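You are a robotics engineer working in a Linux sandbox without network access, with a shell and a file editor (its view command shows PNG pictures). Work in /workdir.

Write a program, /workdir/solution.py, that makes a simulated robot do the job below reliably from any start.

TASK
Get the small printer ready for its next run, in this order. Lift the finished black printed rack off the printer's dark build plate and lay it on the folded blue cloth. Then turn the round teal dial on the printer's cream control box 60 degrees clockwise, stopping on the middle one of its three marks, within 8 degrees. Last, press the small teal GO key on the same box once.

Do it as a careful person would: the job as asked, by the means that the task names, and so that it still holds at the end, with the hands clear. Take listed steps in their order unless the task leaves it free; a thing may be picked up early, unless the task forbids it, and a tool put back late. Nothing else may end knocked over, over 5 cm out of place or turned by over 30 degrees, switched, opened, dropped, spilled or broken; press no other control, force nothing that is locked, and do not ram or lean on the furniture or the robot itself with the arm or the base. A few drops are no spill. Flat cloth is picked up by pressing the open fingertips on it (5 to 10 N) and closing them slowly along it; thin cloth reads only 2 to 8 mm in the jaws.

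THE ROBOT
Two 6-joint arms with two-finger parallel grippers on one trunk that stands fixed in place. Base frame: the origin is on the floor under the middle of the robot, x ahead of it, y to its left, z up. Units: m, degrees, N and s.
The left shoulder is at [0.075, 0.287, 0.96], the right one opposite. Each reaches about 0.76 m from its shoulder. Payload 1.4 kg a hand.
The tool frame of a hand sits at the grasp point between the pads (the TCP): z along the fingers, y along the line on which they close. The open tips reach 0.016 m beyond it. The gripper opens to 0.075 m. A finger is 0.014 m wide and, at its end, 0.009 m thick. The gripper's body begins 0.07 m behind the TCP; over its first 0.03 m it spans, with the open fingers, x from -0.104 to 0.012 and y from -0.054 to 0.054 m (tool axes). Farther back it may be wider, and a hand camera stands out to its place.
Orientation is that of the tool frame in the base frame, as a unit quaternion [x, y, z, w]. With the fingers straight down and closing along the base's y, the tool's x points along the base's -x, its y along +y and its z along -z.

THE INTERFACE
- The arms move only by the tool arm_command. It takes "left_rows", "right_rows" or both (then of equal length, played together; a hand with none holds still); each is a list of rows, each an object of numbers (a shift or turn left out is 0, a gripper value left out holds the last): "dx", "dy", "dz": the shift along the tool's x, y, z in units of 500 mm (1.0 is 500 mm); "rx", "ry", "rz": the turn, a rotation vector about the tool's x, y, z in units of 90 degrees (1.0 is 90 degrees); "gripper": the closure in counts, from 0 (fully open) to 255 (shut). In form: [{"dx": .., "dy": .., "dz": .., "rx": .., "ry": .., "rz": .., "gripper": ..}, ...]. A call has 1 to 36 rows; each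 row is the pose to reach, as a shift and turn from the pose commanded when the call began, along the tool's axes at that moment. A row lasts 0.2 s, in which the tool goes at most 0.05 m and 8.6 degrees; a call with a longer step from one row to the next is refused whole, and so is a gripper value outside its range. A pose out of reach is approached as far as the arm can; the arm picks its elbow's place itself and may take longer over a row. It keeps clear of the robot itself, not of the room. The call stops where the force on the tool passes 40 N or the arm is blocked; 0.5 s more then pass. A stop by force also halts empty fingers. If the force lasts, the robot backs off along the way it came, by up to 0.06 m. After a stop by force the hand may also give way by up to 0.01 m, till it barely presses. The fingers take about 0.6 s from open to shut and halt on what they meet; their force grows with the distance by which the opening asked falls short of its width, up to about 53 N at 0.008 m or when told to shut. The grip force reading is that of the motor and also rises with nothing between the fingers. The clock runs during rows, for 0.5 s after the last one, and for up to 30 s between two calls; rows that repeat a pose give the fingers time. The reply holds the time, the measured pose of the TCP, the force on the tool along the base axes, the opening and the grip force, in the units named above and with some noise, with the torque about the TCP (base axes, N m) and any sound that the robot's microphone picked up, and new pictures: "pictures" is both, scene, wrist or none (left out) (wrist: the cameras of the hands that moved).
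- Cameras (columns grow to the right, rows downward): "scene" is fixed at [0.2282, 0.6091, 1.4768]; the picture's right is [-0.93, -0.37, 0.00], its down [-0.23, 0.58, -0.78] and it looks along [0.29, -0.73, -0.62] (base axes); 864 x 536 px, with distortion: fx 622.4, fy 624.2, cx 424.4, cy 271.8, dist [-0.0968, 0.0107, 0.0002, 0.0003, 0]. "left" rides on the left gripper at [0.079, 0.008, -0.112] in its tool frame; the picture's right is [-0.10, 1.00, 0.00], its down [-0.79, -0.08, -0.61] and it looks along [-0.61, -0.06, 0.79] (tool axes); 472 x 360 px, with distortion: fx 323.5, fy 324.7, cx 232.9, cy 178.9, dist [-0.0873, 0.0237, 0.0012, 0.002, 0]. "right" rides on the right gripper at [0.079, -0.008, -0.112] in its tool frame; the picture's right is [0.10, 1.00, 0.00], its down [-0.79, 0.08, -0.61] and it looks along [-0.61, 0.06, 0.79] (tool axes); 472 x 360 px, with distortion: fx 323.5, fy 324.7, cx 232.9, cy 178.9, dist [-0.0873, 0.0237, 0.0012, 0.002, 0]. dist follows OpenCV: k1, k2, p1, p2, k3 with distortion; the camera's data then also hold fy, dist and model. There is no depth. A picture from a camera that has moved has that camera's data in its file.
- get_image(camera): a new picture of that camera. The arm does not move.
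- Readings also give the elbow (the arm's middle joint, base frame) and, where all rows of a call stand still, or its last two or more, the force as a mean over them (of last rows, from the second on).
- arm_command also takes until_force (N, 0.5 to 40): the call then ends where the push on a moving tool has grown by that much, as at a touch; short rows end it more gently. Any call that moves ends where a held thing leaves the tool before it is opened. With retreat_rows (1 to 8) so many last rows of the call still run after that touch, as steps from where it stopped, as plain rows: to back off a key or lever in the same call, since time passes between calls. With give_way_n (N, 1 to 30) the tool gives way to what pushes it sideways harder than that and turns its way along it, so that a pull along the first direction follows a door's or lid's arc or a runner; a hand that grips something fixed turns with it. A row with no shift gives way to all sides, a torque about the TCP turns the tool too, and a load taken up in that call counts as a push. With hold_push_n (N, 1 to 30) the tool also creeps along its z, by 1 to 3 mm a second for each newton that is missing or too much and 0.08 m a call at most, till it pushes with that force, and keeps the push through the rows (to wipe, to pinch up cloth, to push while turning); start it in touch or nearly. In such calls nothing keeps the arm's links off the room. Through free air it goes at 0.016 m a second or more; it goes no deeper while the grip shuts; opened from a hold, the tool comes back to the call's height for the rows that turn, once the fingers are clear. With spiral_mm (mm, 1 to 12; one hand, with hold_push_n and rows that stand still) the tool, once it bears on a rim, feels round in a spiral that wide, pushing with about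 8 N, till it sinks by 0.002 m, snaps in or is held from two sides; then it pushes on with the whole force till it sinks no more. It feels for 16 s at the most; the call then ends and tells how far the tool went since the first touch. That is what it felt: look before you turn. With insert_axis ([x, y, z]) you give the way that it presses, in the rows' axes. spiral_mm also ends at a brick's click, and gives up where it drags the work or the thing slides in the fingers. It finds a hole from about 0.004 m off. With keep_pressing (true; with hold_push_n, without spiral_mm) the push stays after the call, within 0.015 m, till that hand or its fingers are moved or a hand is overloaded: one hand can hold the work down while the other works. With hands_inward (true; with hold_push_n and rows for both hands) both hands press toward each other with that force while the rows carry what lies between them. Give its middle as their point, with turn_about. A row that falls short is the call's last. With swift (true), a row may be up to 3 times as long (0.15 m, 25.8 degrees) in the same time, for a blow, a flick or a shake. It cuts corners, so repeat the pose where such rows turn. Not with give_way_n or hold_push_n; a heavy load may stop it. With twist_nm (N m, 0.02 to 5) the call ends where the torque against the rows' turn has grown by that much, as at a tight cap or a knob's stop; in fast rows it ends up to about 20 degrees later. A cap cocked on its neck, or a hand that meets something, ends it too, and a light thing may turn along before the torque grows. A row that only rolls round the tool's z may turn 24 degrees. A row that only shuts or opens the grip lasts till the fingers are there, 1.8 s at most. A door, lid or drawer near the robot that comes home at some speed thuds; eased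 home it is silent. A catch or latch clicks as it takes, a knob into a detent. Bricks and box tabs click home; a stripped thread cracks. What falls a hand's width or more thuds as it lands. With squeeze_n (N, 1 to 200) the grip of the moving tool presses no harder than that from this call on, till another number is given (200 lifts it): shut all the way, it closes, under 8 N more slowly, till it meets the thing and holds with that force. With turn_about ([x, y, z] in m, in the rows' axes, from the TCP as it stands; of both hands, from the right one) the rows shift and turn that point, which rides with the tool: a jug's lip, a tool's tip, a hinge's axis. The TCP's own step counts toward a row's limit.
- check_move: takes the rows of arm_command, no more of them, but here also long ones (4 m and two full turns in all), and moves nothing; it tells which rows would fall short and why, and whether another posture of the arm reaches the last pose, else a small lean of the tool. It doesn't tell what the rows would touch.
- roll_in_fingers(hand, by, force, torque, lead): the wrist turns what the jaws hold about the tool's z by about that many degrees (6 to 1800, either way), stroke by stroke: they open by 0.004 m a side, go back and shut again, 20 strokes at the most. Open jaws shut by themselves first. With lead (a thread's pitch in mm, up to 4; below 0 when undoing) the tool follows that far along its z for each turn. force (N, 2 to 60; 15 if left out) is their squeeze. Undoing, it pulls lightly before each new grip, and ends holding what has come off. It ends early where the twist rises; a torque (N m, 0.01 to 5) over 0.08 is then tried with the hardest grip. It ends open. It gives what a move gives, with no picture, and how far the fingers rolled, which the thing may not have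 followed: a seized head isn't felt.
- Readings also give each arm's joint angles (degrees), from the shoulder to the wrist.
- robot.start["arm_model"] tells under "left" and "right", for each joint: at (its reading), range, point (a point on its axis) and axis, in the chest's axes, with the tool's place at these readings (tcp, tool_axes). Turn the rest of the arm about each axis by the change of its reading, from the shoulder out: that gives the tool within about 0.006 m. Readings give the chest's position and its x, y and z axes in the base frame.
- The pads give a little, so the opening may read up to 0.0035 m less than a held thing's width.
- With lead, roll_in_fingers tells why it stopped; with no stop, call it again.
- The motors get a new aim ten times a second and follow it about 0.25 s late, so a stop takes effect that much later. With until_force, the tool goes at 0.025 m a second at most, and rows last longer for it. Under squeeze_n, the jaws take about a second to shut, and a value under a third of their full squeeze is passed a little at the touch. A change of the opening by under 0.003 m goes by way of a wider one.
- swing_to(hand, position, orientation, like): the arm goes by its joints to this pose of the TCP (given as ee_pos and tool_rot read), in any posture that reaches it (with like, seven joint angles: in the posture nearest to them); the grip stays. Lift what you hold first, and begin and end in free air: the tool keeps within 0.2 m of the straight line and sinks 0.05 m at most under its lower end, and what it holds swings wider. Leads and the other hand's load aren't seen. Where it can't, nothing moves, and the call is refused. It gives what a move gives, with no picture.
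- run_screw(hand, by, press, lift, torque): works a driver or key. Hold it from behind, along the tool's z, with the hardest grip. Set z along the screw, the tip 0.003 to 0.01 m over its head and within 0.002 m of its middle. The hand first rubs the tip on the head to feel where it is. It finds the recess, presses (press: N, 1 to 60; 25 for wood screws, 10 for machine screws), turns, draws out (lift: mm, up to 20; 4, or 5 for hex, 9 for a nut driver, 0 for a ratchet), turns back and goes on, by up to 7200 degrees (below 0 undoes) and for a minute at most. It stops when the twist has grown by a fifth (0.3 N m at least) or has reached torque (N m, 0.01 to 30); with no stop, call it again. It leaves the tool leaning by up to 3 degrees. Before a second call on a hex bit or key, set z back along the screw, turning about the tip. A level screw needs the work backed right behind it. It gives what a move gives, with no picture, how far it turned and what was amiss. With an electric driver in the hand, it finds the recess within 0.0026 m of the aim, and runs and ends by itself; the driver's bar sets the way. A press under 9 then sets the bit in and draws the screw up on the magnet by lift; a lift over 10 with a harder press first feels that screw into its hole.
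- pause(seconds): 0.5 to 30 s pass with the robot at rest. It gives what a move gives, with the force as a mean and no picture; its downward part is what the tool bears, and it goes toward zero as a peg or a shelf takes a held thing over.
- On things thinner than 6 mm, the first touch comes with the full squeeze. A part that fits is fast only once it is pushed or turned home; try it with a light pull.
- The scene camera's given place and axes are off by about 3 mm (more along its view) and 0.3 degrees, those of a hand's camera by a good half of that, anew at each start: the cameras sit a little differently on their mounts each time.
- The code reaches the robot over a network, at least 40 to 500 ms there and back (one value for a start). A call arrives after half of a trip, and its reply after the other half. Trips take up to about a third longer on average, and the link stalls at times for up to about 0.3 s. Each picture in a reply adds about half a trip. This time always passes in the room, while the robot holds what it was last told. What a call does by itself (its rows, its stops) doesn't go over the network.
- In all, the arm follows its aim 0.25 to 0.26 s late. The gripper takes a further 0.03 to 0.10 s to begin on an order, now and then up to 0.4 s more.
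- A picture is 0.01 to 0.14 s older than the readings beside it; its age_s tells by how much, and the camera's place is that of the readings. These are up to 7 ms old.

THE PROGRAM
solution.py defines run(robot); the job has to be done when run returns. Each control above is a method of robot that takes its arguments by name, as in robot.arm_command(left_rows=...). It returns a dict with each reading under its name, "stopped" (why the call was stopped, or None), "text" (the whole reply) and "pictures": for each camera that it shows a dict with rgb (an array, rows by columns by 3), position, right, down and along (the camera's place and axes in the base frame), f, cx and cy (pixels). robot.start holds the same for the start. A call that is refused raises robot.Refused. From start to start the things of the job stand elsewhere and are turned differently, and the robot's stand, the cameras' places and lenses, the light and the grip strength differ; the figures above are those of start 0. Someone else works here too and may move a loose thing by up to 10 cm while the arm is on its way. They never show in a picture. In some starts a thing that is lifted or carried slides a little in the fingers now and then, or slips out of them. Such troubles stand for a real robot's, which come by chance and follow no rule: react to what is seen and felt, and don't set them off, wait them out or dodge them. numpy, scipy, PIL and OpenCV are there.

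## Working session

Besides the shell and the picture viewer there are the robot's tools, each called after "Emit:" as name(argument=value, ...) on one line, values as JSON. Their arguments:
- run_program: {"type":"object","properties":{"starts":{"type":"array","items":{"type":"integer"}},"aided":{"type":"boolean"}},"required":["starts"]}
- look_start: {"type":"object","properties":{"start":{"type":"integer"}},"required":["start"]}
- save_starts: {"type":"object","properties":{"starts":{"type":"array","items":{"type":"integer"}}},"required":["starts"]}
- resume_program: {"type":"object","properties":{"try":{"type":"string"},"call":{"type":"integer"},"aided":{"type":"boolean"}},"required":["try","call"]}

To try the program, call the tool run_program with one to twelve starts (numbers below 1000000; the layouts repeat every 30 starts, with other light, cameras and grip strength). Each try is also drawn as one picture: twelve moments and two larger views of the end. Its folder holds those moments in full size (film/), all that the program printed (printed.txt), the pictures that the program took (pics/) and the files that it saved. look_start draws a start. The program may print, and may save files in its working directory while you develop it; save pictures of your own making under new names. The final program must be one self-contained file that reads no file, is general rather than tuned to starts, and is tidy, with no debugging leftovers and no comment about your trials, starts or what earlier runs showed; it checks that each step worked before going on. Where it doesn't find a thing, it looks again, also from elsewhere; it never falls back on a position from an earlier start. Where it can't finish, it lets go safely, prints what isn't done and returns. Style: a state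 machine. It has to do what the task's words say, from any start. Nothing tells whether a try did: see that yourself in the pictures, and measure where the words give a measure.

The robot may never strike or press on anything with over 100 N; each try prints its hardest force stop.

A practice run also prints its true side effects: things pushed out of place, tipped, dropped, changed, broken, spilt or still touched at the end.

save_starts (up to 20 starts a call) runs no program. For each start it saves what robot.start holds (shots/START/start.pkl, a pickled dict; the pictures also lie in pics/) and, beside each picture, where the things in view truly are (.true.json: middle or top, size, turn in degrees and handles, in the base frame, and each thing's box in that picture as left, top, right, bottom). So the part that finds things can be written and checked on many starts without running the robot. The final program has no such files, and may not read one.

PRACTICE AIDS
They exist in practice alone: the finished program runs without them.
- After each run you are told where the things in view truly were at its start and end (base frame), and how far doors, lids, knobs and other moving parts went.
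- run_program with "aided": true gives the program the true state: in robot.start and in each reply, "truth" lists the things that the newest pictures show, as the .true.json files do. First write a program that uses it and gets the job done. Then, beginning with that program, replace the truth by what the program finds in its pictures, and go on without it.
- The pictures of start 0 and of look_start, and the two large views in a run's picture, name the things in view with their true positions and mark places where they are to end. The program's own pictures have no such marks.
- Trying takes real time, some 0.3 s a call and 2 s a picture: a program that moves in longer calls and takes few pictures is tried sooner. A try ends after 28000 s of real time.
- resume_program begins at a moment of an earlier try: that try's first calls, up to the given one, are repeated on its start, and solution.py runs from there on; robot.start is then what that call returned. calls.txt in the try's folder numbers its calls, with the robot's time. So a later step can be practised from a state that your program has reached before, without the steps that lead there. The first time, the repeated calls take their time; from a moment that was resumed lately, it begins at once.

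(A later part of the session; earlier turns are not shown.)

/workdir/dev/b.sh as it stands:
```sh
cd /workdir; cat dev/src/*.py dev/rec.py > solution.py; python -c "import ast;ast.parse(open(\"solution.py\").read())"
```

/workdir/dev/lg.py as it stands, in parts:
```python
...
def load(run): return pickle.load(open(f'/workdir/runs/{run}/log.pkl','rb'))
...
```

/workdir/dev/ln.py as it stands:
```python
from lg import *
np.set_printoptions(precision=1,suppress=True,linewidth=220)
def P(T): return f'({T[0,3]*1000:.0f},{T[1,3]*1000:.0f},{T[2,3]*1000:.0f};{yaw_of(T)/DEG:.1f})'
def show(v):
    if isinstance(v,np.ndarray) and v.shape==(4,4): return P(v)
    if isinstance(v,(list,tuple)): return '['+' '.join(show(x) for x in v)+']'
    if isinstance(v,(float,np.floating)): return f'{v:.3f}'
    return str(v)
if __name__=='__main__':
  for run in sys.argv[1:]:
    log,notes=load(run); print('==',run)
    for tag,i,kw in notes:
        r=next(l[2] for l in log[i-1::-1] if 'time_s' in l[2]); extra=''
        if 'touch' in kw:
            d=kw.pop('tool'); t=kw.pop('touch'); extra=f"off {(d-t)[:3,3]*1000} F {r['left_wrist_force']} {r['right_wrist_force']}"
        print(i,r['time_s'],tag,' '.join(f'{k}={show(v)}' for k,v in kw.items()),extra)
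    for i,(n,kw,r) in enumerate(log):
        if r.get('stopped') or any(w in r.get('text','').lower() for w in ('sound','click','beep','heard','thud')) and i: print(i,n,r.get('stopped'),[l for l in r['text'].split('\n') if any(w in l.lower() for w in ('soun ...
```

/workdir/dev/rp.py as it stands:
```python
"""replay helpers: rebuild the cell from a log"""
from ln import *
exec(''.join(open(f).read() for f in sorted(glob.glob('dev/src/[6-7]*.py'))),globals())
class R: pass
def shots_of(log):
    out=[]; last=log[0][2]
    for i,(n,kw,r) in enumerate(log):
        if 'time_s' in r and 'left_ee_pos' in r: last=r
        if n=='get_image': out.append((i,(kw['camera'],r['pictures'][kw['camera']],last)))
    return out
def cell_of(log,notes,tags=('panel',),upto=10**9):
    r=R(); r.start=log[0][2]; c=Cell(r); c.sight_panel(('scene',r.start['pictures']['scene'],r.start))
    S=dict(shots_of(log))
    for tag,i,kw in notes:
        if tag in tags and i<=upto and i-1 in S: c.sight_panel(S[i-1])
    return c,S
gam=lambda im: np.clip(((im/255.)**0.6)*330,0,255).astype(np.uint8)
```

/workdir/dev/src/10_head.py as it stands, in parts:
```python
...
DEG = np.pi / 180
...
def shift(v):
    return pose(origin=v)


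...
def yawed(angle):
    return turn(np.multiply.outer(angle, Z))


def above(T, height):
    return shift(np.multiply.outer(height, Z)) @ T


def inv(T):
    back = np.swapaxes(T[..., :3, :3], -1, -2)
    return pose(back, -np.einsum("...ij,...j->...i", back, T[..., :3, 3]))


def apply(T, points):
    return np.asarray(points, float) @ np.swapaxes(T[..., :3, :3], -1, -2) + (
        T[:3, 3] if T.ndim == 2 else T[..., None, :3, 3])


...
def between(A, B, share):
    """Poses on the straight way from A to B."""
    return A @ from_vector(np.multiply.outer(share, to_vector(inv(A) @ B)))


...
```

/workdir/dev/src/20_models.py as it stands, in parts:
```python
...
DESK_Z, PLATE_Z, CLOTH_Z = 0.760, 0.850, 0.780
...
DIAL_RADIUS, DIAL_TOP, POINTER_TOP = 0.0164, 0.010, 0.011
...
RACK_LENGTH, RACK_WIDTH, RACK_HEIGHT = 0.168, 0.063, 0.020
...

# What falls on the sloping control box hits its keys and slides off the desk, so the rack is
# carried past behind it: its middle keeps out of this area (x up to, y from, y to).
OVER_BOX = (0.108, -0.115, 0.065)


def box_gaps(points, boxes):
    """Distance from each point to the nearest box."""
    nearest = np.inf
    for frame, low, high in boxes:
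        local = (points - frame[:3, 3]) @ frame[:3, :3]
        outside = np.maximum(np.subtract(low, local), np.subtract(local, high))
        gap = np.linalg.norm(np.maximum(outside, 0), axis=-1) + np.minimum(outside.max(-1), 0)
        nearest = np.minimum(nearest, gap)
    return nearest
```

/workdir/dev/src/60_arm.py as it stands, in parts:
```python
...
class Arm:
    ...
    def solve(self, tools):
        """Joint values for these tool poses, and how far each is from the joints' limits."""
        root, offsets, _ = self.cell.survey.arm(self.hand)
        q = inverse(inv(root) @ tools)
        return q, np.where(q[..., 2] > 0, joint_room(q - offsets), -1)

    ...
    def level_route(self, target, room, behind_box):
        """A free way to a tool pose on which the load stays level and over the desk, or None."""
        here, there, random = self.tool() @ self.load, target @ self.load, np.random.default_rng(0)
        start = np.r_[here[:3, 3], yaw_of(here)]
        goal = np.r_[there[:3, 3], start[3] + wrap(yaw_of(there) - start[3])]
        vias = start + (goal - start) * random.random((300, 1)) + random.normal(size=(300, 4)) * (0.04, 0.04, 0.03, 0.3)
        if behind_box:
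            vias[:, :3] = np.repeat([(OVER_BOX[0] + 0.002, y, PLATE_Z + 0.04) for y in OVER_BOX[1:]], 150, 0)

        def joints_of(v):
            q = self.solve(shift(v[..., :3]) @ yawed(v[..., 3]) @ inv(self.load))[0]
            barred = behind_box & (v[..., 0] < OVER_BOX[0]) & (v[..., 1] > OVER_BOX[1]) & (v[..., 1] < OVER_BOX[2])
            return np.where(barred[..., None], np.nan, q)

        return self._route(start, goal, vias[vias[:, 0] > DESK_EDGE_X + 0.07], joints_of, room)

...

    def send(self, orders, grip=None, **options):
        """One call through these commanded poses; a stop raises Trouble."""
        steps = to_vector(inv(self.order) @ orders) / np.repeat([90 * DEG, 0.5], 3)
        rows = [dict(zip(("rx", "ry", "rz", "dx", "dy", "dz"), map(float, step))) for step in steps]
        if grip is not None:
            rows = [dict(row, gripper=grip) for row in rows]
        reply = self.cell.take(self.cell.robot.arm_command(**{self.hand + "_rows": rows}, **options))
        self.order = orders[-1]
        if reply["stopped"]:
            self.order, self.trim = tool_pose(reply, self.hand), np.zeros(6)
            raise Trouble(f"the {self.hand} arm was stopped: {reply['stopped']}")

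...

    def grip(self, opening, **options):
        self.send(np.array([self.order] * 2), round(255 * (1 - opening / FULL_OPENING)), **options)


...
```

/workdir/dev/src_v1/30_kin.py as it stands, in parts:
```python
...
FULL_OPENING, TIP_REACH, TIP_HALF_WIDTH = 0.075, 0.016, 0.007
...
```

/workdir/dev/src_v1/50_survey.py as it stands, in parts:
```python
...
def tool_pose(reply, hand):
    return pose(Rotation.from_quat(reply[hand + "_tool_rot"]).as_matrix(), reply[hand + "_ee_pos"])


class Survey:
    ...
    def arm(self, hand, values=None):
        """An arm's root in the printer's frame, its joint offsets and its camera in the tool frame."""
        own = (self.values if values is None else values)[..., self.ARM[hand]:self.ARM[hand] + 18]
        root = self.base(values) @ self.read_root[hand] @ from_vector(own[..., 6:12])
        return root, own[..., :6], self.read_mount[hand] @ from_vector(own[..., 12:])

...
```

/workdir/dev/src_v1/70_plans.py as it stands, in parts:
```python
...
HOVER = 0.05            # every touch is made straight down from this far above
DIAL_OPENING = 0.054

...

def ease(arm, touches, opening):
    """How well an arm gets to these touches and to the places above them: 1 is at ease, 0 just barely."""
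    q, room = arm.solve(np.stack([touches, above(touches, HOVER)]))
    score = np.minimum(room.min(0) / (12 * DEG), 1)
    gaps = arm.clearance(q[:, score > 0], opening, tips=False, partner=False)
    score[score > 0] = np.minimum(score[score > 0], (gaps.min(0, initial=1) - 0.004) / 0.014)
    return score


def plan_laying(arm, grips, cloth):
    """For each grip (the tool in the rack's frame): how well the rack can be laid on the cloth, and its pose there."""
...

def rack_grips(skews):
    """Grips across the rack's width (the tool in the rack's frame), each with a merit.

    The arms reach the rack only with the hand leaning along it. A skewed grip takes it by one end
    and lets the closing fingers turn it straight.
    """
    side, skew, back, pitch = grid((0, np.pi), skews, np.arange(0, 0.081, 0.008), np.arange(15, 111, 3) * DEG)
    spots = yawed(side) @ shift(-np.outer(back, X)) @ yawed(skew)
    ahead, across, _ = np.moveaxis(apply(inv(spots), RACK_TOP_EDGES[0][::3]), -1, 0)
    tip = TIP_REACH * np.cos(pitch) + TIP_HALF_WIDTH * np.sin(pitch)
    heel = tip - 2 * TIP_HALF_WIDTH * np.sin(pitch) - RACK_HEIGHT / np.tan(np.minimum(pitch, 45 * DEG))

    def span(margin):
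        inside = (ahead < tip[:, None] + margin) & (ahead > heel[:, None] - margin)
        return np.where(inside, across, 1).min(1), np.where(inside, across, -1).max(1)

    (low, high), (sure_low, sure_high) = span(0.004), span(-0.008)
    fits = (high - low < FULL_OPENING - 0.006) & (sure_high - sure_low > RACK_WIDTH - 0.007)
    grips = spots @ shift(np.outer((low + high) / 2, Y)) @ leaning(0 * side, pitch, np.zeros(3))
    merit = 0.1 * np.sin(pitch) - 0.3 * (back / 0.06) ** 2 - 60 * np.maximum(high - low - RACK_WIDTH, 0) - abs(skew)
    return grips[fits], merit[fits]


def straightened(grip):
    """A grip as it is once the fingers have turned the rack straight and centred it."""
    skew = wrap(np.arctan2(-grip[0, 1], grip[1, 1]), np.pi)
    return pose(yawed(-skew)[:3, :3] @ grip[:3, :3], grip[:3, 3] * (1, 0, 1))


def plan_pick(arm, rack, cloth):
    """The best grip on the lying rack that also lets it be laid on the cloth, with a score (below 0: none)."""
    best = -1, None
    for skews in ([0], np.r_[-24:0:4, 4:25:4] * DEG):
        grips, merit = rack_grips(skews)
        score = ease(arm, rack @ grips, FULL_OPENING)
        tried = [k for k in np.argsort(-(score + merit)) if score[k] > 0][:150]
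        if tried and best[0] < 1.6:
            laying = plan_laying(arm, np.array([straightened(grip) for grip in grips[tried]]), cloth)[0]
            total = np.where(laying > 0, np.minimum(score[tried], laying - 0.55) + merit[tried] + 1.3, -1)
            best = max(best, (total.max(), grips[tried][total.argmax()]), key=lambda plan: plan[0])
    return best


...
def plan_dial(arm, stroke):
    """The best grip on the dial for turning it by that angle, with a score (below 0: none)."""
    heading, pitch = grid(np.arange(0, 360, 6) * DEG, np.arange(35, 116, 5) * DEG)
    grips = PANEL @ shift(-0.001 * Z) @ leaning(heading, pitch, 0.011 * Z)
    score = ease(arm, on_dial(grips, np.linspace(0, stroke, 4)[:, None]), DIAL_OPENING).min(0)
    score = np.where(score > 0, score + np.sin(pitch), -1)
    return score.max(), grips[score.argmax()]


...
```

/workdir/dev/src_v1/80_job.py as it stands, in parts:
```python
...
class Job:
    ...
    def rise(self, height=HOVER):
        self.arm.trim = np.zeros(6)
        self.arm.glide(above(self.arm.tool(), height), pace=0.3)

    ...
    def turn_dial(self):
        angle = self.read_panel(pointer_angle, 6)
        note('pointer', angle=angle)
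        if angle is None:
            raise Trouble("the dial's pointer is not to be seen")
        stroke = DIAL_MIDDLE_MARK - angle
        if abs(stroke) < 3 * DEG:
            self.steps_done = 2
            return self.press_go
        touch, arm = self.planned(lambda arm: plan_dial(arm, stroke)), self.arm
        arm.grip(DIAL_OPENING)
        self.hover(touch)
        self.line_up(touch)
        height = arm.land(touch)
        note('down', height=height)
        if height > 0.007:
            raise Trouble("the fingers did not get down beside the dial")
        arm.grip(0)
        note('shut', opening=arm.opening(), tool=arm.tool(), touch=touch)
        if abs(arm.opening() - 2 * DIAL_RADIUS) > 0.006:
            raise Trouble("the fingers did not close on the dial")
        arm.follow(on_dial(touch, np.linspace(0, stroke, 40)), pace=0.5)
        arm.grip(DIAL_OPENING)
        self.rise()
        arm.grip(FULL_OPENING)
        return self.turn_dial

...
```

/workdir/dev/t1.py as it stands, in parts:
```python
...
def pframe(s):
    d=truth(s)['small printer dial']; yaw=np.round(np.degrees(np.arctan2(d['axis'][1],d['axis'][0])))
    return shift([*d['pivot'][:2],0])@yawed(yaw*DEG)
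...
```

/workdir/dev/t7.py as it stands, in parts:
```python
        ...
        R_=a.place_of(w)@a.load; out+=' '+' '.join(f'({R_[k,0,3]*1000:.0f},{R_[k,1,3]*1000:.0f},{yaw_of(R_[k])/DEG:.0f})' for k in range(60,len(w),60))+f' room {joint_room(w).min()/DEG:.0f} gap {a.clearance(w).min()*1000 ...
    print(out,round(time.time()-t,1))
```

```bash
cd /workdir; python - <<'E'
import sys; sys.path.insert(0,'dev')
from rp import *
for run in ('025_start44','026_start44','027_start44'):
    log,notes=load(run); T=None
    for i,(n,kw,r) in enumerate(log):
        T=r.get('time_s',T)
        if n=='get_image':
            for t in (r.get('truth') or []):
                if 'rack' in t['name']: print(run,i,T,apply(inv(pframe(14)),t['centre'])*1000,t['yaw']-45,t['tilt'],t['foot_top_z'])
E
```

```text
025_start44 11 98.6 [119.5 -31.8 814. ] 3.0 33 [0.76, 0.869]
025_start44 15 107.6 [119.5 -31.8 814. ] 3.0 33 [0.76, 0.869]
025_start44 18 111.4 [119.5 -31.8 814. ] 3.0 33 [0.76, 0.869]
025_start44 21 114.6 [119.5 -31.8 814. ] 3.0 33 [0.76, 0.869]
025_start44 23 116.1 [119.5 -31.8 814. ] 3.0 33 [0.76, 0.869]
026_start44 11 98.2 [104.7 -67.9 847. ] -4.0 61 [0.802, 0.893]
026_start44 15 107.3 [104.7 -67.9 847. ] -4.0 61 [0.802, 0.893]
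026_start44 18 111.1 [104.7 -67.9 847. ] -4.0 61 [0.802, 0.893]
026_start44 21 114.3 [104.7 -67.9 847. ] -4.0 61 [0.802, 0.893]
026_start44 23 115.8 [104.7 -67.9 847. ] -4.0 61 [0.802, 0.893]
027_start44 11 99.0 [146.4  33.2 806. ] 20.0 26 [0.757, 0.855]
027_start44 15 108.2 [146.4  33.2 806. ] 20.0 26 [0.757, 0.855]
027_start44 18 112.1 [146.4  33.2 806. ] 20.0 26 [0.757, 0.855]
027_start44 21 115.4 [146.4  33.2 806. ] 20.0 26 [0.757, 0.855]
027_start44 23 116.8 [146.4  33.2 806. ] 20.0 26 [0.757, 0.855]
```

View /workdir/dev/z.png

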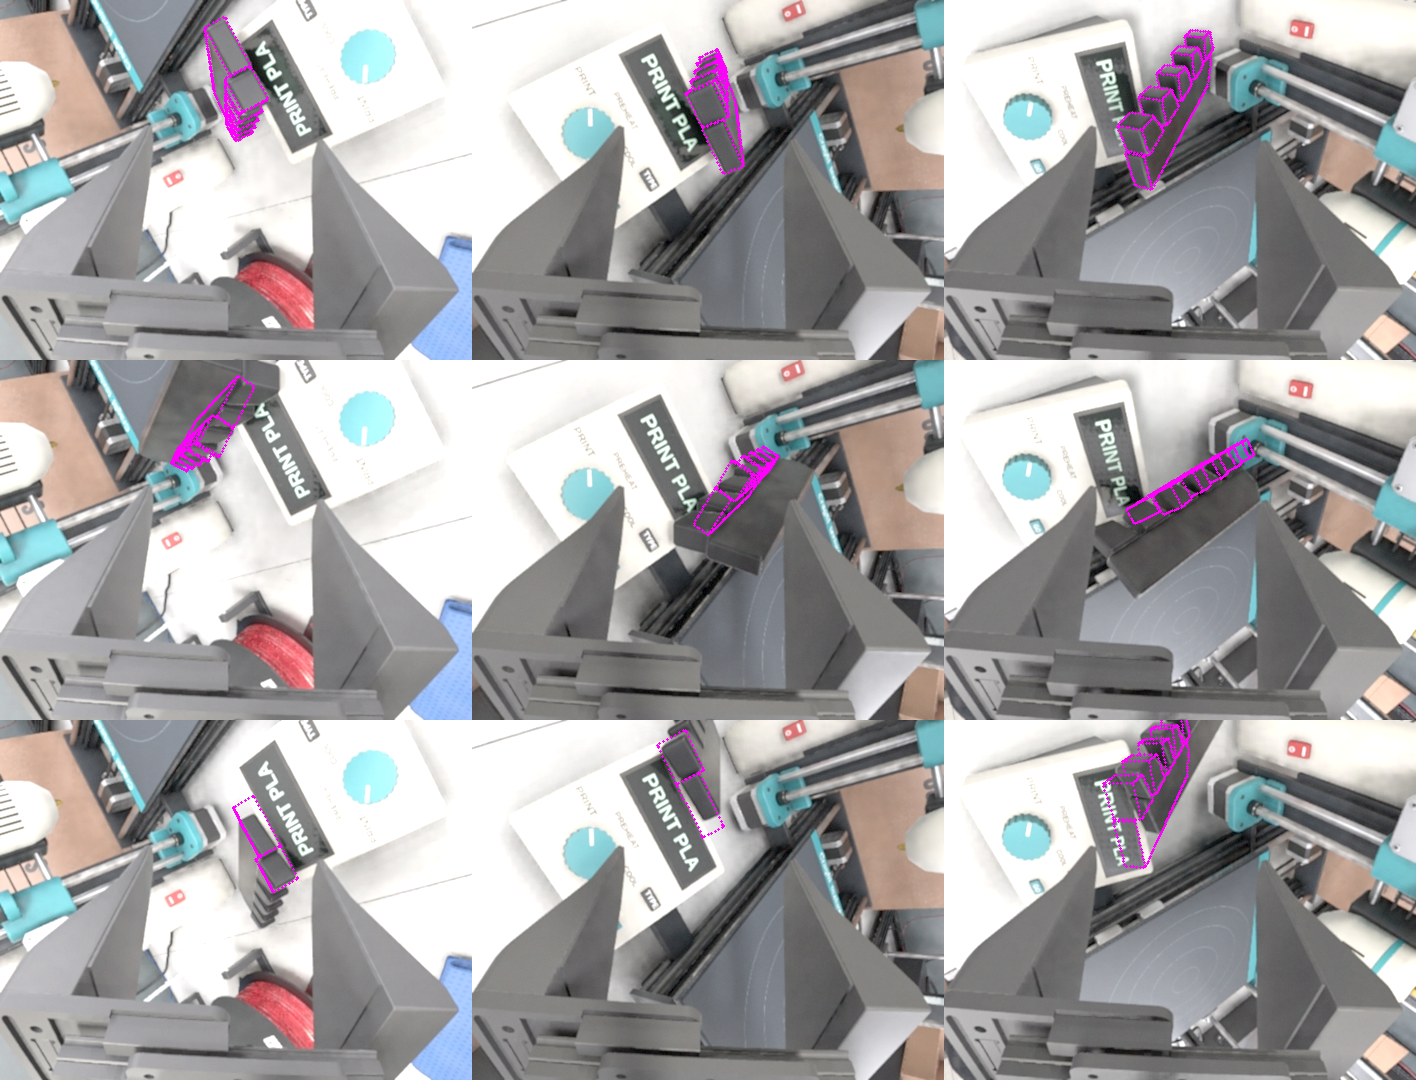

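```bash
cd /workdir; python - <<'E'
p='dev/src/20_models.py'; s=open(p).read()
a=s.index('# What falls on the sloping'); b=s.index('def box_gaps')
s=s[:a].rstrip('\n')+'''
# What falls on the sloping control box hits its keys and slides off the desk, so the rack is
# carried past behind the box, with its middle on this line.
PASSAGE = np.array([(0.110, -0.115, PLATE_Z + 0.045), (0.110, 0.065, PLATE_Z + 0.045)])


'''+s[b:]
open(p,'w').write(s)
p='dev/src/60_arm.py'; s=open(p).read()
s=s.replace('''            vias[:, :3] = np.repeat([(OVER_BOX[0] + 0.002, y, PLATE_Z + 0.04) for y in OVER_BOX[1:]], 150, 0)
''','''            vias[:, :3] = np.repeat(PASSAGE, len(vias) // 2, 0)
''').replace('''            barred = behind_box & (v[..., 0] < OVER_BOX[0]) & (v[..., 1] > OVER_BOX[1]) & (v[..., 1] < OVER_BOX[2])
            return np.where(barred[..., None], np.nan, q)
''','''            over_box = (v[..., 0] < PASSAGE[0, 0] - 0.002) & (v[..., 1] > PASSAGE[0, 1]) & (v[..., 1] < PASSAGE[1, 1])
            return np.where(behind_box & over_box[..., None], np.nan, q)
''')
s=s.replace('''    def grip(self, opening, **options):
        self.send(np.array([self.order] * 2), round(255 * (1 - opening / FULL_OPENING)), **options)
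''','''    def relax(self):
        """Stop bearing on what is held or touched, so that the hand does not spring when it lets go."""
        self.trim = np.zeros(6)
        self.send(between(self.order, tool_pose(self.cell.reply, self.hand), np.array([0.5, 1])))

    def grip(self, opening):
        self.send(np.array([self.order] * 2), round(255 * (1 - opening / FULL_OPENING)))
''')
s=s.replace("def send(self, orders, grip=None, **options):","def send(self, orders, grip=None):").replace('''**{self.hand + "_rows": rows}, **options))''','''**{self.hand + "_rows": rows}))''')
open(p,'w').write(s)

p='dev/src/70_plans.py'; s=open(p).read()
s=s.replace('''def ease(arm, touches, opening):
    """How well an arm gets to these touches and to the places above them: 1 is at ease, 0 just barely."""
    q, room = arm.solve(np.stack([touches, above(touches, HOVER)]))
''','''def ease(arm, touches, opening, approach=HOVER * Z):
    """How well an arm gets to these touches and to where it approaches them from: 1 is at ease, 0 just barely."""
    q, room = arm.solve(np.stack([touches, shift(approach) @ touches]))
''')
s=s.replace('''def rack_grips(skews):''','''def passes_box(arm, grips):
    """For each grip: whether the rack can be carried past behind the control box."""
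    racks = shift(PASSAGE[:, None]) @ yawed(np.arange(0, 360, 15) * DEG)
    return ease(arm, racks @ grips[:, None, None], RACK_WIDTH, -0.01 * Z).max(2).min(1) > 0.6


def rack_grips(skews):''')
s=s.replace('''            laying = plan_laying(arm, np.array([straightened(grip) for grip in grips[tried]]), cloth)[0]
            total = np.where(laying > 0, np.minimum(score[tried], laying - 0.55) + merit[tried] + 1.3, -1)
''','''            held = np.array([straightened(grip) for grip in grips[tried]])
            laying = plan_laying(arm, held, cloth)[0]
            total = np.minimum(score[tried], laying - 0.55) + merit[tried] + 1.3 + 0.4 * passes_box(arm, held)
            total = np.where(laying > 0, total, -1)
''').replace("best[0] < 1.6","best[0] < 2")
s=s.replace('''    score = np.where(score > 0, score + np.sin(pitch), -1)
    return score.max(), grips[score.argmax()]''','''    off_keys = abs(np.sin(heading + stroke / 2))
    score = np.where(score > 0, score + np.sin(pitch) + 0.1 * off_keys, -1)
    return score.max(), grips[score.argmax()]''')
s=s.replace("DIAL_OPENING = 0.054","DIAL_OPENING = 0.050")
open(p,'w').write(s)

p='dev/src/80_job.py'; s=open(p).read()
s=s.replace('''        arm.grip(DIAL_OPENING)
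        self.rise()
''','''        arm.relax()
        arm.grip(2 * DIAL_RADIUS + 0.01)
        self.rise()
''')
open(p,'w').write(s)
E
sed -i 's/print(out,round(time.time()-t,1))/g=plan_dial(a,-60*DEG)[1]; g=inv(PANEL)@g; print(out,"dial h%.0f p%.0f"%(np.degrees(np.arctan2(-g[0,1],g[1,1])),np.degrees(np.arcsin(-g[2,2]))),round(time.time()-t,1))/' dev/t7.py; python dev/t7.py
```

```text
 0 sc2.60 rack(72,-188,-0) p 21 x -40 lay(-7,158,-14) (110,-115,-4) (110,65,0) room 18 gap 15 dial h-12 p75 4.3
 1 sc2.69 rack(71,-187,-0) p 30 x -24 lay(16,292,16) (110,-115,-1) (110,65,8) room 20 gap 13 dial h90 p90 3.3
 2 sc2.65 rack(72,-188,-0) p 21 x -32 lay(17,281,16) (110,-115,1) (110,65,8) room 20 gap 13 dial h-60 p80 3.7
 3 sc2.72 rack(72,-187,-0) p 36 x -16 lay(20,280,21) (110,-115,-3) (110,65,12) room 19 gap 13 dial h96 p90 3.7
 4 sc2.69 rack(72,-188,-0) p 21 x -24 lay(-13,223,34) (110,-115,-21) (110,65,19) room 15 gap 12 dial h-60 p80 2.6
 5 sc1.72 rack(14,-182,-83) p 27 x -79 lay(-14,229,2) (110,-115,-44) (110,65,-31) room 17 gap 14 dial h-12 p75 3.2
 6 sc1.99 rack(9,-173,87) p 27 x  72 lay(-27,198,-144) (110,-115,143) (110,65,-179) room 20 gap 12 dial h-60 p80 3.3
 7 sc2.60 rack(72,-188,-0) p 21 x -40 lay(-35,147,-48) (110,-115,-4) (110,65,-25) room 19 gap 12 dial h-12 p75 3.8
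 8 sc2.61 rack(23,-192,94) p 33 x  40 lay(-10,190,166) (110,-115,121) (110,65,139) room 17 gap 12 dial h-60 p80 2.8
 9 sc2.70 rack(72,-187,-0) p 30 x -24 lay(-1,271,1) (110,-115,-2) (110,65,1) room 20 gap 15 dial h90 p90 4.0
10 sc2.76 rack(71,-187,-0) p 36 x   0 lay(4,185,-10) (110,-115,-3) (110,65,1) room 20 gap 15 dial h90 p90 3.8
11 sc2.66 rack(71,-187,-0) p 27 x -24 lay(17,219,-6) (110,-115,-7) (110,65,3) room 15 gap 14 dial h90 p80 3.4
12 sc2.69 rack(72,-188,-0) p 21 x -24 lay(-25,197,-8) (110,-115,-16) (110,65,0) room 15 gap 12 dial h-60 p80 2.9
13 sc2.74 rack(16,-204,-88) p 30 x  -8 lay(-21,185,26) (110,-115,-49) (110,65,-14) room 22 gap 12 dial h90 p90 3.1
14 sc2.60 rack(73,-187,-0) p 21 x -40 lay(-1,250,10) (110,-115,-2) (110,65,8) room 18 gap 13 dial h-12 p75 3.6
15 sc2.39 rack(72,-187,-0) p 18 x -64 lay(-30,291,43) (110,-115,3) (110,65,20) room 15 gap 12 dial h-12 p70 2.5
16 sc1.97 rack(9,-196,96) p 24 x  72 lay(-9,286,-172) (110,-115,137) (110,65,150) room 21 gap 14 dial h-12 p75 3.4
17 sc2.29 rack(8,-258,87) p 30 x  56 lay(-30,162,-160) (110,-115,138) (110,65,170) room 21 gap 12 dial h90 p90 3.7
18 sc2.70 rack(72,-187,-0) p 30 x -24 lay(-35,156,35) (110,-115,1) (110,65,22) room 20 gap 12 dial h90 p90 3.5
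19 sc2.66 rack(56,-312,174) p 21 x  16 lay(-24,229,-145) NO WAY dial h108 p75 1.9
20 sc2.70 rack(71,-187,-0) p 27 x -24 lay(-11,173,-35) (110,-115,-9) (110,65,-11) room 16 gap 13 dial h-42 p80 4.0
21 sc2.70 rack(72,-187,-0) p 33 x -24 lay(21,153,13) (110,-115,2) (110,65,13) room 17 gap 13 dial h-60 p80 4.3
22 sc2.70 rack(72,-187,-0) p 30 x -24 lay(-10,144,24) (110,-115,0) (110,65,18) room 20 gap 12 dial h90 p90 3.4
23 sc2.77 rack(72,-188,-0) p 45 x  -8 lay(-10,288,72) (110,-115,4) (110,65,-3) room 16 gap 12 dial h96 p90 0.8
24 sc2.70 rack(71,-187,-0) p 27 x -24 lay(3,322,19) (110,-115,-5) (110,65,10) room 14 gap 13 dial h84 p80 2.6
25 sc2.58 rack(6,-238,-81) p 27 x -40 lay(-2,165,3) (110,-115,-48) (110,65,-24) room 19 gap 13 dial h90 p90 3.3
26 sc2.76 rack(2,-176,97) p 39 x   8 lay(11,214,-153) (110,-115,149) (110,65,166) room 14 gap 12 dial h-60 p80 1.7
27 sc2.66 rack(72,-188,-0) p 21 x -24 lay(12,315,11) (110,-115,-18) (110,65,2) room 15 gap 12 dial h-60 p80 2.9
28 sc2.40 rack(108,-305,4) p 24 x -64 lay(-15,175,32) (110,65,31) room 13 gap 13 dial h60 p55 2.3
29 sc2.75 rack(72,-187,-0) p 33 x  -8 lay(-6,225,-8) (110,-115,-5) (110,65,3) room 23 gap 14 dial h96 p90 3.7
```

```bash
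cd /workdir; sed -i 's/-0.01 \* Z).max(2).min(1) > 0.6/-0.01 * Z).min(1).max(1) > 0.6/' dev/src/70_plans.py; python dev/t7.py | awk '{print}' | grep -E "NO WAY|^19|^28|^ 5|^ 6|^16|^15|none"; sh dev/b.sh
```

```text
 5 sc1.72 rack(14,-182,-83) p 27 x -79 lay(-14,229,2) (110,-115,-44) (110,65,-31) room 17 gap 14 dial h-12 p75 3.3
 6 sc1.99 rack(9,-173,87) p 27 x  72 lay(-27,198,-144) (110,-115,143) (110,65,-179) room 20 gap 12 dial h-60 p80 3.6
15 sc2.39 rack(72,-187,-0) p 18 x -64 lay(-30,291,43) (110,-115,3) (110,65,20) room 15 gap 12 dial h-12 p70 2.1
16 sc1.97 rack(9,-196,96) p 24 x  72 lay(-9,286,-172) (110,-115,137) (110,65,150) room 21 gap 14 dial h-12 p75 2.8
19 sc2.64 rack(56,-312,174) p 27 x  24 lay(-24,229,-138) (110,-115,-168) (110,65,-153) room 17 gap 12 dial h108 p75 3.1
28 sc2.40 rack(108,-305,4) p 24 x -64 lay(-15,175,32) (110,65,31) room 13 gap 13 dial h60 p55 2.0
```

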